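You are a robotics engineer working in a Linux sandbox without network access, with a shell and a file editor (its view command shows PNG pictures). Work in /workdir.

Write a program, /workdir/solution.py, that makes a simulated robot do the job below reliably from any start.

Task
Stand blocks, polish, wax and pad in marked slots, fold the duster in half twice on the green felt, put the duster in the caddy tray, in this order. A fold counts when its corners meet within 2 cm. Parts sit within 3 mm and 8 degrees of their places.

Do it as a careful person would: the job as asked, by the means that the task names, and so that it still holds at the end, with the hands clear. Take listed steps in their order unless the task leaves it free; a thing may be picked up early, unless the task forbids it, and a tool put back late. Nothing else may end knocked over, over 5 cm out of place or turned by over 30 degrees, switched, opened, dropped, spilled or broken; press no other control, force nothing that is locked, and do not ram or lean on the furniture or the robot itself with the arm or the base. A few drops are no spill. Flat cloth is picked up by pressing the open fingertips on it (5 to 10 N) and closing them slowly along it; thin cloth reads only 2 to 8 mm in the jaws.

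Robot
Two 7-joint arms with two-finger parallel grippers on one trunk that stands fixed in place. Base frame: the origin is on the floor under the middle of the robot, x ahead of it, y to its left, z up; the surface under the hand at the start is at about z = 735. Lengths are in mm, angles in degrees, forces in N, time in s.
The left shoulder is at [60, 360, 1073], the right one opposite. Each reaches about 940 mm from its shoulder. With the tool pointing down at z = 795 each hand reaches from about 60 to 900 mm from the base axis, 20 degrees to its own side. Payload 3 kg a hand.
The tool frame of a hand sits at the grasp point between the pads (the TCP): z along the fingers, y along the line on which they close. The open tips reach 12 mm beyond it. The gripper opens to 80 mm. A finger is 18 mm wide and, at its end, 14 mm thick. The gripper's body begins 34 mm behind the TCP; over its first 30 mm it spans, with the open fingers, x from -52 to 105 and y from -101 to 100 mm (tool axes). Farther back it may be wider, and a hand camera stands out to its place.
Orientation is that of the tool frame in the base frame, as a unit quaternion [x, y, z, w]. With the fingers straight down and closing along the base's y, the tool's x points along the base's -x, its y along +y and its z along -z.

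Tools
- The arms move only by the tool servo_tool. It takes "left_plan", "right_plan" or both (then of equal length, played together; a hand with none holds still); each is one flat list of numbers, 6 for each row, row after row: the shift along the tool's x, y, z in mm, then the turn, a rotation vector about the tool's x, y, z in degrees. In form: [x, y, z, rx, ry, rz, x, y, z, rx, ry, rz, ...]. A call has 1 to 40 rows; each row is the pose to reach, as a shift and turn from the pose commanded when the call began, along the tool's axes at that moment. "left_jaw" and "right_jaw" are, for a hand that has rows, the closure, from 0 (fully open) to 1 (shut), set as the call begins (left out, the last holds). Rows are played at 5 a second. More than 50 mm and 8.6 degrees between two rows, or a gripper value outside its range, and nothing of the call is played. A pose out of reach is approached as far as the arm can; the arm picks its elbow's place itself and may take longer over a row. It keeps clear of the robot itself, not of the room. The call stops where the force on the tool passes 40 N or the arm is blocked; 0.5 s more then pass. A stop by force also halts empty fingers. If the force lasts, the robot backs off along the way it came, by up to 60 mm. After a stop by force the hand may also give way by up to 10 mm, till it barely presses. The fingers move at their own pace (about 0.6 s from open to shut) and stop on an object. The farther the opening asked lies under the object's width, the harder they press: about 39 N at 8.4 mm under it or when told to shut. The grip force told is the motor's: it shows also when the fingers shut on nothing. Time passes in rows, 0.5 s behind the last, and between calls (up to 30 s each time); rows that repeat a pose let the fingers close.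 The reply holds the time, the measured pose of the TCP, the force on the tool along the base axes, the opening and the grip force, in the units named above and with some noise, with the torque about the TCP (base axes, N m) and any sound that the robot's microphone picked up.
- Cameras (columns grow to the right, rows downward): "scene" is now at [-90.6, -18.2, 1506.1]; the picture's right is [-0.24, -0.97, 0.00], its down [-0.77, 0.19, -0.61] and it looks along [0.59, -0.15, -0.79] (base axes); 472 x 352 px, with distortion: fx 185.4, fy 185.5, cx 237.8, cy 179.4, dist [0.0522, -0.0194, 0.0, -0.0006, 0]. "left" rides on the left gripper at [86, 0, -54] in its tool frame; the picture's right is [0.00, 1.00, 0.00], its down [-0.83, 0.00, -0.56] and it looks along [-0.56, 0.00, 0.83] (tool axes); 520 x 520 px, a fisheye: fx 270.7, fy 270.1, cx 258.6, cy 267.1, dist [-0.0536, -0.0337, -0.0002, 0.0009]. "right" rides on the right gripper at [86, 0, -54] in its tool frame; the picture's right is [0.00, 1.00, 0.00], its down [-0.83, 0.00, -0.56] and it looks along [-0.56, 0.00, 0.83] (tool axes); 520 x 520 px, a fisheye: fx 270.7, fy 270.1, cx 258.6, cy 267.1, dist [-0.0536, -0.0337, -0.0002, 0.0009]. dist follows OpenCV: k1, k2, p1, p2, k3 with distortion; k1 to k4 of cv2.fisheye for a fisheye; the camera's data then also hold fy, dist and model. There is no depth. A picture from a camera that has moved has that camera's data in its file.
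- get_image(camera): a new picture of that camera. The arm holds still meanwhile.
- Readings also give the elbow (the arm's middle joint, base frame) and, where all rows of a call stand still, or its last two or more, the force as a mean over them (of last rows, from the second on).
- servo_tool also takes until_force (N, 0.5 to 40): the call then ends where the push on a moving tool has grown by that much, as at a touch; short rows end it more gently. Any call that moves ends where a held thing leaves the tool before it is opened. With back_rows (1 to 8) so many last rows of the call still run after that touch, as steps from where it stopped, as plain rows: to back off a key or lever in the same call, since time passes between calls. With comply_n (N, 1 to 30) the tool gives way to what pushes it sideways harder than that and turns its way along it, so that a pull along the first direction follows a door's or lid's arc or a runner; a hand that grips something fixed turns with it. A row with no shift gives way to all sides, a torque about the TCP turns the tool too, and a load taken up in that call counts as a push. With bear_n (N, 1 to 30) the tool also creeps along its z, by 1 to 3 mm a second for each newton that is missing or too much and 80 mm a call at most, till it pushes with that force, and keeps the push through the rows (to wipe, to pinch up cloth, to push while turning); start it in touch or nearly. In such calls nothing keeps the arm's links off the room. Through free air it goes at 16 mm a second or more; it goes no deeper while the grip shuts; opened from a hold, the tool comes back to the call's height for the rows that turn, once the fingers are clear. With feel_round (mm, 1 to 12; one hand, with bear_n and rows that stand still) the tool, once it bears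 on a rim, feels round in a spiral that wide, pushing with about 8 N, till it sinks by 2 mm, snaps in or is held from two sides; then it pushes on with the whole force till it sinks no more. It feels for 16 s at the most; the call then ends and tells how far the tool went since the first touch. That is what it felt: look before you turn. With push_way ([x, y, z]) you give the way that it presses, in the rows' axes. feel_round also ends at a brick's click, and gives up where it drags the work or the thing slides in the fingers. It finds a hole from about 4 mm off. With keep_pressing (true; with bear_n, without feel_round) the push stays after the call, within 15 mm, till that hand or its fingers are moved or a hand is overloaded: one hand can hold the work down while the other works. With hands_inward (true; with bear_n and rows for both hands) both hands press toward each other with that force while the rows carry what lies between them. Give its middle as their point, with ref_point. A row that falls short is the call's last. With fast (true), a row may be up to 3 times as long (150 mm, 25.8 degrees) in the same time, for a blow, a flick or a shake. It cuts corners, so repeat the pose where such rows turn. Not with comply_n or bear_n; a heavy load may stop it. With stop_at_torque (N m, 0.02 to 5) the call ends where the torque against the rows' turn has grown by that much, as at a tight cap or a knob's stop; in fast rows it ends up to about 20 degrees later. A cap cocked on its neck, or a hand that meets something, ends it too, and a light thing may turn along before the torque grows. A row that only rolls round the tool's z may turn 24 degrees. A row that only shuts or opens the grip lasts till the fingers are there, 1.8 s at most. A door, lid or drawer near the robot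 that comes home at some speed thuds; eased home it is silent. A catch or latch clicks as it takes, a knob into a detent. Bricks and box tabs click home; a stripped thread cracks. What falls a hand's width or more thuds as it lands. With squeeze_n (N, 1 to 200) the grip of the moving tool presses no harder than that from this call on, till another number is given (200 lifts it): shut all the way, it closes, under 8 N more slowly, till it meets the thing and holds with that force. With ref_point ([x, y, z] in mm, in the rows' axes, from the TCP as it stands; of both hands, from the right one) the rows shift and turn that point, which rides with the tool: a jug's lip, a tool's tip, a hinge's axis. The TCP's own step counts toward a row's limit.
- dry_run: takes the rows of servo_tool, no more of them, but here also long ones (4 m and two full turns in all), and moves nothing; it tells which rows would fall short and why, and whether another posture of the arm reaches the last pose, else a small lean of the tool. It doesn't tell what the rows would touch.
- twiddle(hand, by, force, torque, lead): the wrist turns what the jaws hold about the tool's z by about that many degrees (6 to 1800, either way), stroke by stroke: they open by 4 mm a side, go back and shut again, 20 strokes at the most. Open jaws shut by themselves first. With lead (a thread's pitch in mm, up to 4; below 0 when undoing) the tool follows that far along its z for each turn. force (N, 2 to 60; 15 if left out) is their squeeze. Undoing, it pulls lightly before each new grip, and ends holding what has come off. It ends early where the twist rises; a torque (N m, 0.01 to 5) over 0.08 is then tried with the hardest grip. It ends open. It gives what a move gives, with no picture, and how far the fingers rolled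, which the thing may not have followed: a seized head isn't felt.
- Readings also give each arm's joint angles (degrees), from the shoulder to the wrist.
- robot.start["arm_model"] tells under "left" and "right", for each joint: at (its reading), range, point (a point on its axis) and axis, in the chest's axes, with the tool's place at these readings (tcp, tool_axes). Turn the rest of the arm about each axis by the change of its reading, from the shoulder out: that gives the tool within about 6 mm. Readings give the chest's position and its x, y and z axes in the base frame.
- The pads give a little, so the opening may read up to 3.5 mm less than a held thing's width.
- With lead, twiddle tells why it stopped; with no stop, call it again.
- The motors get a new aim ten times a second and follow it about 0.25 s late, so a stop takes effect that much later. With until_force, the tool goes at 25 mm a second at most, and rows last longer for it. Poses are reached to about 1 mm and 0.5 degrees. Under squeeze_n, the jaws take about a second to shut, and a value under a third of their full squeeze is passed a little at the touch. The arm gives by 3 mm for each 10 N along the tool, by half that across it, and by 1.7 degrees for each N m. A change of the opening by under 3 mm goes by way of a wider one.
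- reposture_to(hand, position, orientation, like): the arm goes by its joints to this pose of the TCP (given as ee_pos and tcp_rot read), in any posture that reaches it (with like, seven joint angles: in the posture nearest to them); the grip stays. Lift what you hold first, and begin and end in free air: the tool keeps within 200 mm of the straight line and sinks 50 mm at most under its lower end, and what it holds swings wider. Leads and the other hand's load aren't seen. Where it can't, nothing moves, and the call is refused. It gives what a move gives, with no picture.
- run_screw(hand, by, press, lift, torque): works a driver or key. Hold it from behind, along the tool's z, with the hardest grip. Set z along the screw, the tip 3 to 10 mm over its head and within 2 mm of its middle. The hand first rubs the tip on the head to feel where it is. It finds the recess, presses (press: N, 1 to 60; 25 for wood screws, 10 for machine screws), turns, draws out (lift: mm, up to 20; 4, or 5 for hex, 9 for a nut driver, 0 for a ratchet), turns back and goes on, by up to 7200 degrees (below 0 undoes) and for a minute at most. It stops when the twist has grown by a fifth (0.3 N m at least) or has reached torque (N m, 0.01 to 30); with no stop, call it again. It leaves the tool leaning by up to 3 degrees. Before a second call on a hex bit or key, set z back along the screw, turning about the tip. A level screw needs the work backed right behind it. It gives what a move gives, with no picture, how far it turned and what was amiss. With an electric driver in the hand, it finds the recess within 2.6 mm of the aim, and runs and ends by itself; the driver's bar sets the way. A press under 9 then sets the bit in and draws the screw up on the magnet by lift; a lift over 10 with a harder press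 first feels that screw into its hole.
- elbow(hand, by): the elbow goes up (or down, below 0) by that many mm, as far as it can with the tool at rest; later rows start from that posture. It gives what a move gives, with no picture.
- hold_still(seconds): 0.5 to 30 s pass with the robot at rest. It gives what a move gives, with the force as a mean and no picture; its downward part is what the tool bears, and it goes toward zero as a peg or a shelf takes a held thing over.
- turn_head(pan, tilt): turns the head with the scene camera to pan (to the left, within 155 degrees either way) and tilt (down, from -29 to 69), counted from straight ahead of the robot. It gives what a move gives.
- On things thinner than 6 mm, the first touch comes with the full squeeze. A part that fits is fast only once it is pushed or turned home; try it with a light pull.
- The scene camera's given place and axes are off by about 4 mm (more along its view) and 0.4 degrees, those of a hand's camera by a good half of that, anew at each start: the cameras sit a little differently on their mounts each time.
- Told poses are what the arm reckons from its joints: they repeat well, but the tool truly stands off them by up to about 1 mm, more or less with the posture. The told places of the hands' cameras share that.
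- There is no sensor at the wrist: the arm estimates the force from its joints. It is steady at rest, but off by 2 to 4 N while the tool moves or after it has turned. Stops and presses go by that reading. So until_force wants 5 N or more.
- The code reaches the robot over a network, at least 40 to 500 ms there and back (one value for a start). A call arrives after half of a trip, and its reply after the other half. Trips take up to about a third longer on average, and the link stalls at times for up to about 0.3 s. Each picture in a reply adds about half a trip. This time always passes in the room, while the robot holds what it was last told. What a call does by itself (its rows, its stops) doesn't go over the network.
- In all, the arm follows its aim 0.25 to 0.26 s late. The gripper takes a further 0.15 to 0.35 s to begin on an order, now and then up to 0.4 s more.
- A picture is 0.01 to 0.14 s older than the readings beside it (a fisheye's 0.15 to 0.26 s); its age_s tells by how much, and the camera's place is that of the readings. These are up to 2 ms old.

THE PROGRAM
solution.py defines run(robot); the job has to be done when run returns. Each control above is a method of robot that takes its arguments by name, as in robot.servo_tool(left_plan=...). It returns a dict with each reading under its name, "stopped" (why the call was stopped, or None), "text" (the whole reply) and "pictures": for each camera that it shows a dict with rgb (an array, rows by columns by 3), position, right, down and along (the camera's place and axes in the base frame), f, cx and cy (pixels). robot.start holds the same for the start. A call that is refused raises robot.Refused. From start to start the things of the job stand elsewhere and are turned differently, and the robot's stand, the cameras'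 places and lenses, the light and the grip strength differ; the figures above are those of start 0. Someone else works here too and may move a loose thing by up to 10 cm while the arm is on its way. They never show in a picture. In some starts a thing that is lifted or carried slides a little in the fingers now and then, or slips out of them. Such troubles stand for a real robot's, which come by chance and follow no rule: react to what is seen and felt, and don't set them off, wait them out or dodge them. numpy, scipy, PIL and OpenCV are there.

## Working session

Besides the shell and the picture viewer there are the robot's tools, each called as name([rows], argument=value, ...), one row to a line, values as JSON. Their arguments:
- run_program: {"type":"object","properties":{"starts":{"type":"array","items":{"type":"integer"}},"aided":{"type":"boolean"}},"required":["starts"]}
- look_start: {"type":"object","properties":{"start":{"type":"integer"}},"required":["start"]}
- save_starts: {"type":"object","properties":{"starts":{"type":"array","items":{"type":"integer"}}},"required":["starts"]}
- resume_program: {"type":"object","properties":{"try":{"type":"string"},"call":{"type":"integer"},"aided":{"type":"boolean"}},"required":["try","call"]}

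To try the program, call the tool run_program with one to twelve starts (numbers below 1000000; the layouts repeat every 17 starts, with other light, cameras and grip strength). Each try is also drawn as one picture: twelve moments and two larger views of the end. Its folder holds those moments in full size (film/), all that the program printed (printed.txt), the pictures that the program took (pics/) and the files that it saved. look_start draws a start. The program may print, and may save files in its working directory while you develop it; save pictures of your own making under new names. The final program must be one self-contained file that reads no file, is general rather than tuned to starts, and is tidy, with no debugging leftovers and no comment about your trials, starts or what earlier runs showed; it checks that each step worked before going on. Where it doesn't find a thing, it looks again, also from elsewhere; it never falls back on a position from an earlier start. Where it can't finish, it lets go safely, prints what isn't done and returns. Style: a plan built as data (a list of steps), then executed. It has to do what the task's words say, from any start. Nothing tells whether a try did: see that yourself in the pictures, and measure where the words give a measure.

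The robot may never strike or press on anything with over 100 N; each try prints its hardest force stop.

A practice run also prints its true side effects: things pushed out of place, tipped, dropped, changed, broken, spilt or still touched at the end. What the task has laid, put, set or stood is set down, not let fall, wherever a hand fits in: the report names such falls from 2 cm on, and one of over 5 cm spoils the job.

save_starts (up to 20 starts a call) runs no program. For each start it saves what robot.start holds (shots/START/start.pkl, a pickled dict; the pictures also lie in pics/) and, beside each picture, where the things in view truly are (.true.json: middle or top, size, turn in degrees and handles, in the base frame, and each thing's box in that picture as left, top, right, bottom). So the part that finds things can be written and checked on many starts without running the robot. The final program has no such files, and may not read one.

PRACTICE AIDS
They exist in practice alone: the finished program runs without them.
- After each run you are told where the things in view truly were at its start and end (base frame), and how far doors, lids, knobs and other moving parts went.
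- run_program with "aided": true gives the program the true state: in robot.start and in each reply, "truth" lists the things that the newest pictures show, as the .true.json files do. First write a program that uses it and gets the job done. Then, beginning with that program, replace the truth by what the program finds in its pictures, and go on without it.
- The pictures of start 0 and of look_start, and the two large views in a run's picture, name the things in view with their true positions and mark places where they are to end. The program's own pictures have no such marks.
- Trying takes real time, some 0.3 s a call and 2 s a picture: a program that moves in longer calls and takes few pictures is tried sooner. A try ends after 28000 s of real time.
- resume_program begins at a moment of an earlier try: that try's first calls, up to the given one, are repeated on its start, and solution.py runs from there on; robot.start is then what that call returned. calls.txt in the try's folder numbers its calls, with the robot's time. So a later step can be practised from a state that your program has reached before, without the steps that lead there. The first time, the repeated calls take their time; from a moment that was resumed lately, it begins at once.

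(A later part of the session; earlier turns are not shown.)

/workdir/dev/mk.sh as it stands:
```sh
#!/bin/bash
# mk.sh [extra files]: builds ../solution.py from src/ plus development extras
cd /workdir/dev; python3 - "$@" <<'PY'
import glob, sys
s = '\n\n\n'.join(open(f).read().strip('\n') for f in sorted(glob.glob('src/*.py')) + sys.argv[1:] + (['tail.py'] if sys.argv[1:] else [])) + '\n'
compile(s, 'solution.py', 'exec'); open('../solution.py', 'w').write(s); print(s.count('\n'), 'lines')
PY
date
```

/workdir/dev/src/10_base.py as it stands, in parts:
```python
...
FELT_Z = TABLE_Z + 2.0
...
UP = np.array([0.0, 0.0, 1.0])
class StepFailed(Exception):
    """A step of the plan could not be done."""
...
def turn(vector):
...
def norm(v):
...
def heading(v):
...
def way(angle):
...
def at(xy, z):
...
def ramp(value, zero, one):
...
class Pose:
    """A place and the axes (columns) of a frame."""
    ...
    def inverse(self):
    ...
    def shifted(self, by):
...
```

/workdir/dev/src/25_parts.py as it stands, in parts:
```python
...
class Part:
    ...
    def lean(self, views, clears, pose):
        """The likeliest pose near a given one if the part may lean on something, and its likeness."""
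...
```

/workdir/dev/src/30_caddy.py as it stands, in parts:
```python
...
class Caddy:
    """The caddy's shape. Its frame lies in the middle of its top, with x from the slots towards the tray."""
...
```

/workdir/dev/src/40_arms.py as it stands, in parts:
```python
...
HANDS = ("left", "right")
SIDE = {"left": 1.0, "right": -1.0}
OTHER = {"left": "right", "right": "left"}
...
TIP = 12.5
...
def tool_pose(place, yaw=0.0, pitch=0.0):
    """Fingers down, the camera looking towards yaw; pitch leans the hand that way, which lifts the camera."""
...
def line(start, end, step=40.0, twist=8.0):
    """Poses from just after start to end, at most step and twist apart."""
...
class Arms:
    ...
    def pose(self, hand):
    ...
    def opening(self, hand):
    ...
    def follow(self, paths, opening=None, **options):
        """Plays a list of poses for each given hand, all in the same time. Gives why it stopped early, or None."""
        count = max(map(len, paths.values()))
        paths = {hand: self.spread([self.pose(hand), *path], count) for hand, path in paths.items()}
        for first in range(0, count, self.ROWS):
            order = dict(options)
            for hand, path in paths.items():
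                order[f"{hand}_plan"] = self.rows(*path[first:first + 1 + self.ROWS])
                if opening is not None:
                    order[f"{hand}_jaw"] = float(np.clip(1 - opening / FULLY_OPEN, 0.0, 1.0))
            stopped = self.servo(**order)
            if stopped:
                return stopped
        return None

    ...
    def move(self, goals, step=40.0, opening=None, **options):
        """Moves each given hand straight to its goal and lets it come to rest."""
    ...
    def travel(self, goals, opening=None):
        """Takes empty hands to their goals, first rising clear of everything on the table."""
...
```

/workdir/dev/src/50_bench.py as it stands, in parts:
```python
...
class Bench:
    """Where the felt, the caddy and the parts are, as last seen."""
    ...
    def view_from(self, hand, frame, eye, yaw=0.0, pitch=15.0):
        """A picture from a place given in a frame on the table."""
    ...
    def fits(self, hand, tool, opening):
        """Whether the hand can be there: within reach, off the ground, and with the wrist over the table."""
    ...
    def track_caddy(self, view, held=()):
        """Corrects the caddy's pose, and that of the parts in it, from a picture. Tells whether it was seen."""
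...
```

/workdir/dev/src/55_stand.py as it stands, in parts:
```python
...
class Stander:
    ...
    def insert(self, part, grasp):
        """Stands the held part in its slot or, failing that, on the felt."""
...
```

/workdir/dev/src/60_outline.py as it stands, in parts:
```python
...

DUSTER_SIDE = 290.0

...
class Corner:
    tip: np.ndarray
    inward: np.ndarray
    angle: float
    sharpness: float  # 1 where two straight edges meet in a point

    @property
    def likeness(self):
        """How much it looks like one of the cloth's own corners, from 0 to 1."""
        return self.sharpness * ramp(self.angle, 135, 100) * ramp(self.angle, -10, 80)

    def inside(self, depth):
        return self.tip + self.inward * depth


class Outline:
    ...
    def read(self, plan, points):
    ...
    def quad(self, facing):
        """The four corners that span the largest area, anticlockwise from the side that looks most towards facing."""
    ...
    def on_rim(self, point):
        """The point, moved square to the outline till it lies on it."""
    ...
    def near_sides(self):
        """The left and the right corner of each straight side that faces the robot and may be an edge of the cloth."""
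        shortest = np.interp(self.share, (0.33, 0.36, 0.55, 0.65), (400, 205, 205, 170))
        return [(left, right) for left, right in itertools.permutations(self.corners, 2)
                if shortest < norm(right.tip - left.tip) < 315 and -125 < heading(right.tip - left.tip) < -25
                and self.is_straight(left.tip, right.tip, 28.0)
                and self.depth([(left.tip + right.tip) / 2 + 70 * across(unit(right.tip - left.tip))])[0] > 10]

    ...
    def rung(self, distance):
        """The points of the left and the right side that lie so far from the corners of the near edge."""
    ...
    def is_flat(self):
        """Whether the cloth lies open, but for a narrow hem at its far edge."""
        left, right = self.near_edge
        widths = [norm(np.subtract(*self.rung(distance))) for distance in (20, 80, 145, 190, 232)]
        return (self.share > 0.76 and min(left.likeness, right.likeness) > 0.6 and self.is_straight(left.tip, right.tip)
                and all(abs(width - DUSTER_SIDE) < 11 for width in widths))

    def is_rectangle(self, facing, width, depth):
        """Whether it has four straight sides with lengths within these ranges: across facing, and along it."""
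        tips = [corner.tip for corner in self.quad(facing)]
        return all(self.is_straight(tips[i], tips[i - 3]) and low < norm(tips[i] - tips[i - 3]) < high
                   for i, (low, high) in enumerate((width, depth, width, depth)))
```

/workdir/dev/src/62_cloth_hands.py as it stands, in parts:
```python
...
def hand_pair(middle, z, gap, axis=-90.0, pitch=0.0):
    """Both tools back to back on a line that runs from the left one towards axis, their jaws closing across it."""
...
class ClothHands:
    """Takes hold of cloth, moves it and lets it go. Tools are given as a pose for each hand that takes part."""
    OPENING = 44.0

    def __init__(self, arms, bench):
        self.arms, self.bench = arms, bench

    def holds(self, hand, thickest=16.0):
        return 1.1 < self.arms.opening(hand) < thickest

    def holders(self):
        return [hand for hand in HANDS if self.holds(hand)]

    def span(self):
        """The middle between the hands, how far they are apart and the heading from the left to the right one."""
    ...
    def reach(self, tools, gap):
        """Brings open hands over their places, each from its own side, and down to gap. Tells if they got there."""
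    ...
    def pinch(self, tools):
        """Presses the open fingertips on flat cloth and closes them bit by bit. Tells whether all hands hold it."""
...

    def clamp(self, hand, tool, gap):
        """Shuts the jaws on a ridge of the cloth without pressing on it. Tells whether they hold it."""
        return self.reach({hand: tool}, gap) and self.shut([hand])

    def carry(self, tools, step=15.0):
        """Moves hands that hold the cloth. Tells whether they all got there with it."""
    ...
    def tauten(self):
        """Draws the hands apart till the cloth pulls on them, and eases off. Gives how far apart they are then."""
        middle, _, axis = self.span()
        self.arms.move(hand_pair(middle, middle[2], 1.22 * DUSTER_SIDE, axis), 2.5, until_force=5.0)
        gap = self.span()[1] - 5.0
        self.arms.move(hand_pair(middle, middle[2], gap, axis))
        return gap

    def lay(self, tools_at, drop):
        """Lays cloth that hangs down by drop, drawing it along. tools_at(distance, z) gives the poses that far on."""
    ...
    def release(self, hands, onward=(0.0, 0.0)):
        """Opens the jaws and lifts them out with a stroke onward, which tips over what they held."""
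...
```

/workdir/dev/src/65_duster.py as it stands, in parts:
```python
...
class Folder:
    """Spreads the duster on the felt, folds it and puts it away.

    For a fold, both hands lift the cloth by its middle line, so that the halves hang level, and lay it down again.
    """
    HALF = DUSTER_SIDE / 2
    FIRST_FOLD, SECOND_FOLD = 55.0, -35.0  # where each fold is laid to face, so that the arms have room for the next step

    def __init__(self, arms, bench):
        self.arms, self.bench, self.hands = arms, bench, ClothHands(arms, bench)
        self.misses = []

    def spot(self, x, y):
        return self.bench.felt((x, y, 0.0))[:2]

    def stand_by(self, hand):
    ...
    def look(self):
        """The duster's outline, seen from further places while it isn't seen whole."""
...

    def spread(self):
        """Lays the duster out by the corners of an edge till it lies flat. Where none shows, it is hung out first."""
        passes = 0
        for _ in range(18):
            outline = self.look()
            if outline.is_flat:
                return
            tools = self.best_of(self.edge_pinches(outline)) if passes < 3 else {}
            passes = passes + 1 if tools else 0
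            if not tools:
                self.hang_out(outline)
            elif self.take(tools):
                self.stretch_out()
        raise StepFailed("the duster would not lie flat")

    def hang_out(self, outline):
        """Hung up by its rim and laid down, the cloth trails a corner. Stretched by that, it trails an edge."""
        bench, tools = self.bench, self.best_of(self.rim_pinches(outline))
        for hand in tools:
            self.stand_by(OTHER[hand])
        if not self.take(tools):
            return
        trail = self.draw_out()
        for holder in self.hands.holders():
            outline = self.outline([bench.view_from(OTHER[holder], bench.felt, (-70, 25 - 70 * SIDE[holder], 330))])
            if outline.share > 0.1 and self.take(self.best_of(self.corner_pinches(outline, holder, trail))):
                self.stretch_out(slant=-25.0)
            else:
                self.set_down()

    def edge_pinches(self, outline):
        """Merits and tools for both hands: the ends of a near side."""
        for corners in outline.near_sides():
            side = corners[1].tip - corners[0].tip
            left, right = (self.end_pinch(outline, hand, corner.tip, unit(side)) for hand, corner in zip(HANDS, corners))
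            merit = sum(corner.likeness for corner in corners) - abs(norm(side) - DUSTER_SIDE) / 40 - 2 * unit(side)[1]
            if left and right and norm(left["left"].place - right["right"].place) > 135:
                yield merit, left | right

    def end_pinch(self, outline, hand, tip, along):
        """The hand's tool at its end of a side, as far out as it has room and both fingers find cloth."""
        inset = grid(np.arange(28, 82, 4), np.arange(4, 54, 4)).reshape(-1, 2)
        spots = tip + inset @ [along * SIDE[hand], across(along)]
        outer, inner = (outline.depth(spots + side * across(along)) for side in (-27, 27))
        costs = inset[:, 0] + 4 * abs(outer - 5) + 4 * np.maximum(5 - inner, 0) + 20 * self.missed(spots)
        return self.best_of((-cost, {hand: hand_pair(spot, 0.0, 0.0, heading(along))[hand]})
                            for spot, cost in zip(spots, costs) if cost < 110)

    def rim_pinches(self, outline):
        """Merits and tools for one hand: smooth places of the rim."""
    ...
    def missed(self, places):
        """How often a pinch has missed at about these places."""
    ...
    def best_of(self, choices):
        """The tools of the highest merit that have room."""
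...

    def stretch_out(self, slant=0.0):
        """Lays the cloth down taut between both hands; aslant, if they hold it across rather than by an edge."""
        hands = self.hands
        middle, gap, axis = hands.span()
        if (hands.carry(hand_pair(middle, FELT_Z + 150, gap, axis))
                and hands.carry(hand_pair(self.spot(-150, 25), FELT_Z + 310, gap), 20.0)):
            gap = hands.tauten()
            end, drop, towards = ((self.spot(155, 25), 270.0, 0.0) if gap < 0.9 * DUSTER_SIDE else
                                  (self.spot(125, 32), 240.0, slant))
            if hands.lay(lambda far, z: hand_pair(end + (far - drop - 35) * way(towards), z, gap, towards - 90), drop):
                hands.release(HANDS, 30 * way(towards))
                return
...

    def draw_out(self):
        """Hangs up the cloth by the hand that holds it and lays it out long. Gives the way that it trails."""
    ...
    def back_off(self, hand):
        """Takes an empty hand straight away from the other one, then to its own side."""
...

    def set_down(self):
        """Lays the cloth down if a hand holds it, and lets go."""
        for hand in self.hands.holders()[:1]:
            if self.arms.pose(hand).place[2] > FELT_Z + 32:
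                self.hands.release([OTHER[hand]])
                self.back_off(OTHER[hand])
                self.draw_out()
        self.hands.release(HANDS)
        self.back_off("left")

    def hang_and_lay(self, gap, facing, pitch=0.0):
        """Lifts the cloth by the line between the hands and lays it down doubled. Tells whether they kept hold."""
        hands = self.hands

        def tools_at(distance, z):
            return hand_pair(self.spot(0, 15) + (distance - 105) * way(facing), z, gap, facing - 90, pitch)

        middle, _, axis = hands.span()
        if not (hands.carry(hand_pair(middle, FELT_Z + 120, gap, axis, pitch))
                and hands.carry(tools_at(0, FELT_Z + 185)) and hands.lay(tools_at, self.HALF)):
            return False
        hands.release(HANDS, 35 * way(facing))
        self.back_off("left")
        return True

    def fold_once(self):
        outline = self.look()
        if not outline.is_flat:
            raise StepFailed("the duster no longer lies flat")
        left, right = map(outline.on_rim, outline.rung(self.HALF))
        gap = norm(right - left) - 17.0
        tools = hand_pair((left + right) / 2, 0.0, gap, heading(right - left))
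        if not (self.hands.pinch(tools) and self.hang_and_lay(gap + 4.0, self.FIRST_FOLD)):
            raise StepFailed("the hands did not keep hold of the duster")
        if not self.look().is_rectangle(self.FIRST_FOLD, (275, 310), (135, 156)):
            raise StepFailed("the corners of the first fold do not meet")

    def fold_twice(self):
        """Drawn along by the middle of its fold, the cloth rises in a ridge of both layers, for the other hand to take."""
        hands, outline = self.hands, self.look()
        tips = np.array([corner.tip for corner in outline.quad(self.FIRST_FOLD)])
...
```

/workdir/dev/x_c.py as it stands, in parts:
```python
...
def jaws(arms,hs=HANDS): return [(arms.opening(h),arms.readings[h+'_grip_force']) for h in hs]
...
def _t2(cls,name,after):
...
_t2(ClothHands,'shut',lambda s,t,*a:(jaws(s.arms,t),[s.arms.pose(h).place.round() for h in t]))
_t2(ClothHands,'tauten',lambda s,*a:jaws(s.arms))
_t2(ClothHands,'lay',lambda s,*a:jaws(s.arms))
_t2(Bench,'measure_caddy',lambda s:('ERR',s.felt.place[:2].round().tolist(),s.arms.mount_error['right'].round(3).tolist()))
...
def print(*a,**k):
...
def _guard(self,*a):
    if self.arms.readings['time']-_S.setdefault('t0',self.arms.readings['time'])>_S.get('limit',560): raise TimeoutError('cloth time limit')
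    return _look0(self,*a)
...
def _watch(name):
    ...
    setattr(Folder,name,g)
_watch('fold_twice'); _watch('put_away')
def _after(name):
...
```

```bash
cd /workdir/dev; cat ed.py; python3 - <<'E'
import re
def sub(f,a,b):
    s=open(f).read(); assert s.count(a)==1,(f,a,s.count(a)); open(f,'w').write(s.replace(a,b))
sub('src/40_arms.py','''        count = max(map(len, paths.values()))
        paths = {hand: self.spread([self.pose(hand), *path], count) for hand, path in paths.items()}
''','''        paths = {hand: line(self.pose(hand), path[0], 48.0, 8.4) + path[1:] for hand, path in paths.items()}
        count = max(map(len, paths.values()))
        paths = {hand: self.spread([self.pose(hand), *path], count) for hand, path in paths.items()}
''')
f='src/60_outline.py'
sub(f,'DUSTER_SIDE = 290.0','DUSTER_SIDE = 294.0')
sub(f,'''each straight side that faces the robot and may be an edge of the cloth."""
        shortest = np.interp(self.share, (0.33, 0.36, 0.55, 0.65), (400, 205, 205, 170))''','''each straight side that both arms can get at and may be an edge."""
        shortest = np.interp(self.share, (0.32, 0.35, 0.54, 0.63), (400, 205, 205, 170))''')
sub(f,'-125 < heading(right.tip - left.tip) < -25','-162 < heading(right.tip - left.tip) < -25')
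sub(f,'self.share > 0.76','self.share > 0.74')
sub(f,'abs(width - DUSTER_SIDE) < 11','abs(width - DUSTER_SIDE) < 14')
f='src/62_cloth_hands.py'
sub(f,'''    def clamp(self, hand, tool, gap):
        """Shuts the jaws on a ridge of the cloth without pressing on it. Tells whether they hold it."""
        return self.reach({hand: tool}, gap) and self.shut([hand])
''','''    def scoop(self, hand, fold, yaw):
        """Takes a fold that runs along yaw, the cloth to its left. Tells whether the jaws hold it.

        The outer finger turns the fold up while the hand leans over it, so that the inner one drags no layer.
        """
        def tool(inward, height, opening, lean):
            outer_tip = tool_pose(at(fold + inward * way(yaw + 90), ground + height), yaw)
            return outer_tip @ Pose(np.zeros(3), turn((-lean, 0, 0))) @ Pose(np.array([0, opening / 2, -TIP]), np.eye(3))

        arms, ground = self.arms, self.bench.ground(fold)[2]
        above = tool(-4, 120, self.OPENING, 12)
        if not (all(self.bench.fits(hand, tool(*stage).shifted(3 * UP), stage[2]) for stage in self.SCOOP)
                and arms.travel({hand: above}, self.OPENING)):
            return False
        arms.move({hand: above.shifted(-100 * UP)}, 25.0, squeeze_n=200)
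        for stage in self.SCOOP:
            arms.move({hand: tool(*stage)}, 7.0, stage[2])
        return self.shut([hand])
''')
sub(f,'''    OPENING = 44.0
''','''    OPENING = 44.0
    # The stages of a scoop: how far the outer fingertip is past the fold, its height, the opening and the hand's lean.
    SCOOP = ((-4, 3.2, 44, 12), (2, 3.5, 39, 12), (6, 9, 34, 20), (11, 15, 26, 28), (17, 20, 16, 32), (22, 21, 5, 32))
''')
sub(f,'1.22 * DUSTER_SIDE','DUSTER_SIDE')
f='src/65_duster.py'
sub(f,'''    """Spreads the duster on the felt, folds it and puts it away.

    For a fold, both hands lift the cloth by its middle line, so that the halves hang level, and lay it down again.
    """
    HALF = DUSTER_SIDE / 2
    FIRST_FOLD, SECOND_FOLD = 55.0, -35.0  # where each fold is laid to face, so that the arms have room for the next step
''','''    """Spreads the duster on the felt, folds it and puts it away."""
    HALF = DUSTER_SIDE / 2
    CROSSING = (-75.0, 15.0)  # where on the felt the two folds cross
''')
sub(f,'''                self.stretch_out()
        raise''','''                self.lay_by_edge()
        raise''')
sub(f,'self.stretch_out(slant=-25.0)','self.lay_across()')
sub(f,'4 * np.maximum(5 - inner, 0) + 20 * self.missed(spots)','4 * np.maximum(20 - inner, 0) + 20 * self.missed(spots)')
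sub(f,'np.arange(28, 82, 4)','np.arange(28, 102, 4)')
sub(f,'if cost < 110)','if cost < 150)')
s=open(f).read()
i=s.index('    def stretch_out('); j=s.index('    def draw_out(')
s=s[:i]+'''    def hang_up(self):
        middle, gap, axis = self.hands.span()
        return (self.hands.carry(hand_pair(middle, FELT_Z + 150, gap, axis))
                and self.hands.carry(hand_pair(self.spot(-150, 25), FELT_Z + 310, gap), 20.0))

    def lay_out(self, end, towards, gap, drop):
        """Lays down the cloth that hangs from both hands, drawing it along a heading up to a spot of the felt."""
        def tools_at(distance, z):
            return hand_pair(self.spot(*end) + (distance - drop - 35) * way(towards), z, gap, towards - 90)

        if self.hands.lay(tools_at, drop):
            self.hands.release(HANDS, 30 * way(towards))

    def lay_across(self):
        """Lays down the cloth that the hands hold across it, aslant, so that a trailing edge faces the robot."""
        if self.hang_up():
            self.lay_out((125, 32), -25.0, self.hands.span()[1] + 10.0, 240.0)
        self.set_down()

    def lay_by_edge(self):
        """Lays the cloth down taut. If an end of the held edge hangs over, a side is turned towards the robot."""
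        if self.hang_up():
            gap = self.hands.tauten()
            self.lay_out(*(((155, 25), 0.0) if gap > 215 else ((118, 112), 32.0)), gap, 270.0)
        self.set_down()

'''+s[j:]
i=s.index('    def set_down('); 
s=s[:i]+'''    def set_down(self):
        """Lays the cloth down if a hand holds it, and lets go."""
        for hand in self.hands.holders()[:1]:
            if self.arms.pose(hand).place[2] > FELT_Z + 32:
                self.hands.release([OTHER[hand]])
                self.back_off(OTHER[hand])
                self.draw_out()
        shut = [hand for hand in HANDS if self.arms.opening(hand) < 17.0]
        if shut:
            self.hands.release(shut)
        self.back_off("left")

    def fold_once(self):
        """Both hands lift the cloth by its middle line and lay it down doubled. The right one keeps hold."""
        hands, outline = self.hands, self.look()
        if not outline.is_flat:
            raise StepFailed("the duster no longer lies flat")
        left, right = map(outline.on_rim, outline.rung(self.HALF))
        middle, gap, axis = (left + right) / 2, norm(right - left) - 13.0, heading(right - left)

        def tools_at(distance, z):
            return hand_pair(self.spot(*self.CROSSING) + (self.HALF + 35 - distance, 0), z, gap)

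        if not (hands.pinch(hand_pair(middle, 0.0, gap - 4.0, axis))
                and hands.carry(hand_pair(middle, FELT_Z + 120, gap, axis))
                and hands.carry(tools_at(0, FELT_Z + 185)) and hands.lay(tools_at, self.HALF)):
            raise StepFailed("the hands did not keep hold of the duster")
        hands.release(["left"], 35 * way(180))
        if not self.look_past("right").is_rectangle(180, (272, 312), (120, 157)):
            raise StepFailed("the corners of the first fold do not meet")

    def fold_twice(self):
        """The right hand takes its end of the first fold in an arc to the other end, which rolls its half over."""
        pivot = self.spot(*self.CROSSING)
        length = norm(self.arms.pose("right").place[:2] - pivot)

        def tool(angle):
            height = np.interp(angle, (0, 8, 25, 60, 110, 160, 180), (0, 30, 60, 60, 30, 22, 4))
            radius = np.sqrt(length ** 2 - height ** 2) - 6 * ramp(angle, 0, 30) * ramp(angle, 185, 150)
            return tool_pose(at(pivot + radius * way(angle - 90), FELT_Z + 19 + height), 90 + 0.8 * angle)

        self.stand_by("left")
        if self.arms.follow({"right": [tool(angle) for angle in np.arange(7.5, 181, 7.5)]}):
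            raise StepFailed("the hand did not keep hold of the duster")
        self.hands.release(["right"], 35 * way(180))
        if not self.look().is_quartered:
            raise StepFailed("the corners of the second fold do not meet")

    def look_into_tray(self):
        self.stand_by("left")
        view = self.bench.view_from("right", self.bench.caddy, (10, 0, 260), pitch=10.0)
        self.bench.track_caddy(view)
        return self.outline([view])

    def put_away(self):
        """Draws the folded duster into the tray, and again if it is left behind still folded."""
        for _ in range(5):
            outline = self.look_into_tray()
            tray = self.bench.caddy @ Pose(Caddy.TRAY, np.eye(3))
            inside = outline.share > 0.1 and (abs(tray.inverse(at(outline.points, 0.0))[:, :2]) < Caddy.TRAY_SIZE / 2).all()
            outline = outline if inside else self.look()
            if not outline.is_quartered:
                raise StepFailed("the duster has come unfolded")
            if inside:
                return
            self.draw_into(tray, outline)
        raise StepFailed("the hand did not keep hold of the duster")

    def draw_into(self, tray, outline):
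        """Takes the duster by its second fold and draws it, low, over the rim into the tray."""
        first, second = (corner.tip for corner in outline.quad(-90)[:2])
        fold, yaw = outline.on_rim((first + second) / 2), heading(second - first)
        route = [tool_pose(at(fold + 10 * way(yaw - 90), FELT_Z + 48), yaw),
                 *(tray @ tool_pose((0, y, z)) for y, z in ((170, 59), (60, 59), (-10, 44), (-65, 21))
                   if y < tray.inverse(at(fold, 0.0))[1] - 20)]
        if self.hands.scoop("right", fold, yaw) and all(self.hands.carry({"right": pose}, 14.0) for pose in route):
            self.hands.release(["right"], -20 * tray.axes[:2, 1])
        self.set_down()
'''
s=s.replace('''            outline = self.outline([bench.view_from(OTHER[holder], bench.felt, (-70, 25 - 70 * SIDE[holder], 330))])
''','''            outline = self.look_past(holder)
''').replace('''        bench, tools = self.bench, self.best_of(self.rim_pinches(outline))''','''        tools = self.best_of(self.rim_pinches(outline))''').replace('''    def spread(self):''','''    def look_past(self, holder):
        """The duster's outline as the free hand sees it."""
        return self.outline([self.bench.view_from(OTHER[holder], self.bench.felt, (-70, 25 - 70 * SIDE[holder], 330))])

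    def spread(self):''')
open(f,'w').write(s)
f='src/60_outline.py'
sub(f,'''        tips = [corner.tip for corner in self.quad(facing)]
''','''        if self.share < 0.1:
            return False
        tips = [corner.tip for corner in self.quad(facing)]
''')
open(f,'a').write('''
    @property
    def is_quartered(self):
        return self.is_rectangle(-90, (132, 160), (132, 160))
''')
s=open('x_c.py').read()
s=s.replace("_watch('fold_twice'); _watch('put_away')","_watch('put_away')").replace("_S.get('limit',560)","_S.get('limit',600)")
s=s.replace("_t2(ClothHands,'tauten',lambda s,*a:jaws(s.arms))","_t2(ClothHands,'tauten',lambda s,*a:jaws(s.arms))\n_t2(Folder,'hang_up',lambda s,*a:'span %d'%s.hands.span()[1])")
open('x_c.py','w').write(s)
E
./mk.sh dbg.py x_c.py; for i in 1 2 3; do python3 mock.py $i; done; grep -h "shut\|look 0\|tauten" ../runs/060_start{35,36,42}/log.txt | grep -B3 "tauten [23][0-9][0-9]" | cut -c1-120 | head -30
```

```text
class Ed:
    def __init__(s,p): s.p='/workdir/dev/'+p; s.s=open(s.p).read()
    def rep(s,a,b):
        assert s.s.count(a)==1,(s.s.count(a),a)
        s.s=s.s.replace(a,b); open(s.p,'w').write(s.s); return s
    def cut(s,a,b,new):
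        i=s.s.index(a); j=s.s.index(b,i) if b else len(s.s)
        s.s=s.s[:i]+new+s.s[j:]; open(s.p,'w').write(s.s); return s
2163 lines
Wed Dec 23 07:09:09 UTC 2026
ok spread the duster on the felt
failed fold the duster in half the corners of the first fold do not meet
failed fold the duster in half again the corners of the second fold do not meet
failed put the duster in the tray the duster has come unfolded
ok spread the duster on the felt
failed fold the duster in half the corners of the first fold do not meet
failed fold the duster in half again the corners of the second fold do not meet
failed put the duster in the tray the duster has come unfolded
ok spread the duster on the felt
failed fold the duster in half the corners of the first fold do not meet
failed fold the duster in half again the corners of the second fold do not meet
failed put the duster in the tray the duster has come unfolded
[223 427s w617] look 0.30 open 0.3 top 784.0 [[479,41,738],[435,-36,741],[502,110,736],[476,218,735]] 01:88 02:72 12:160
[232 445s w667] shut False ([(0.0, 18.7)], [array([443.,   5., 753.])])
[242 461s w720] shut True ([(2.0, 24.0)], [array([444.,   5., 752.])])
[246 472s w765] tauten 301.80 [(2.7, 24.3), (2.0, 24.2)]
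--
[274 532s w927] shut True ([(2.3, 23.8)], [array([554., -97., 752.])])
[281 555s w989] look 0.27 open 0.28 top 778.0 [[487,186,742],[492,257,738],[465,155,737],[476,-1,738]] 01:71 02:38 12:10
[290 575s w1059] shut True ([(2.3, 24.2)], [array([476.,  21., 753.])])
[294 585s w1096] tauten 244.10 [(2.2, 24.7), (2.3, 23.7)]
--
[313 634s w1214] shut True ([(2.9, 24.1)], [array([616.,  -9., 754.])])
[320 657s w1309] look 0.24 open 0.24 top 784.0 [[469,212,740],[552,261,750],[435,63,766],[489,12,747]] 01:96 02:155 12:2
[329 676s w1375] shut True ([(2.0, 23.7)], [array([471.,  66., 753.])])
[333 687s w1428] tauten 215.61 [(2.7, 24.2), (2.0, 23.8)]
--
[372 767s w1655] shut True ([(2.2, 24.1)], [array([ 586., -104.,  751.])])
[379 791s w1744] look 0.43 open 0.42 top 783.0 [[442,-9,738],[515,16,783],[524,266,736],[486,179,741]] 01:89 02:286 12:2
[388 810s w1806] shut True ([(2.0, 23.8)], [array([432.,  13., 753.])])
[392 820s w1840] tauten 244.60 [(2.2, 23.9), (2.0, 24.0)]
--
[431 915s w2036] shut True ([(2.0, 24.5)], [array([521., -58., 752.])])
[438 939s w2108] look 0.39 open 0.39 top 768.0 [[460,-104,759],[465,43,738],[489,250,740],[535,7,752]] 01:148 02:355 12:
[447 957s w2150] shut True ([(2.0, 24.6)], [array([461., -58., 753.])])
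[451 967s w2183] tauten 346.10 [(2.0, 23.5), (2.0, 24.1)]
--
[222 482s w689] look 0.34 open 0.33 top 786.0 [[517,65,738],[465,-38,740],[494,125,736],[505,207,736]] 01:115 02:64 12:1
[231 502s w753] shut False ([(0.0, 21.8)], [array([469.,   3., 752.])])
[241 520s w822] shut True ([(1.6, 27.8)], [array([468.,   4., 751.])])
[245 533s w866] tauten 294.80 [(2.9, 28.5), (1.6, 28.0)]
[255 563s w925] look 0.46 open 0.43 top 764.0 [[576,19,741],[620,-225,739],[587,48,738],[732,39,738]] 01:247 02:31 12:27
```

```bash
cd /workdir/dev; sed -i 's/self.hands.span()\[1\] + 10.0/self.hands.span()[1] + 18.0/' src/65_duster.py; sed -i 's|/ 40 - 2 \* unit(side)\[1\]|/ 40 - unit(side)[1]|' src/65_duster.py; grep -n "unit(side)\[1\]" src/65_duster.py; ./mk.sh dbg.py x_c.py; python3 mock.py 4 | head -2; cat > /tmp/t.py <<'E'
import sys; sys.path.insert(0,'/workdir/dev')
from lib import *
fold=np.array([451.,-44]); yaw=3.
def old(b,h,w,roll):
    t=tool_pose(at(fold+b*way(yaw-90),FELT_Z+h),yaw)
    return Pose(t.place,turn(at(way(yaw),0.)*roll)@t.axes)@Pose(np.array([0,w/2,-TIP]),np.eye(3))
def new(inward,height,opening,lean):
    outer_tip = tool_pose(at(fold + inward * way(yaw + 90), FELT_Z + height), yaw)
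    return outer_tip @ Pose(np.zeros(3), turn((-lean, 0, 0))) @ Pose(np.array([0, opening / 2, -TIP]), np.eye(3))
print(old(-11,15,24,28),new(11,15,24,28))
class A: pass
b=Bench(A()); felt=(464,-56); b.felt=Pose(at(felt,FELT_Z),np.eye(3)); b.caddy=Pose(at(np.add(felt,(28,-330)),Caddy.TOP_Z),np.eye(3))
print([b.fits('right',new(*s).shifted(3*UP),s[2]) for s in ClothHands.SCOOP], b.ground(fold))
E
python3 /tmp/t.py
```

```text
79:            merit = sum(corner.likeness for corner in corners) - abs(norm(side) - DUSTER_SIDE) / 40 - unit(side)[1]
2163 lines
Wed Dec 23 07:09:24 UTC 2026
ok spread the duster on the felt
failed fold the duster in half the corners of the first fold do not meet
Pose(place=array([450.18, -28.29, 768.67]), axes=array([[-1.  , -0.05, -0.02],
       [-0.05,  0.88,  0.47],
       [ 0.  ,  0.47, -0.88]])) Pose(place=array([450.18, -28.29, 768.67]), axes=array([[-1.  , -0.05, -0.02],
       [-0.05,  0.88,  0.47],
       [ 0.  ,  0.47, -0.88]]))
[np.True_, np.True_, np.True_, np.True_, np.True_, np.True_] [451. -44. 737.]
```

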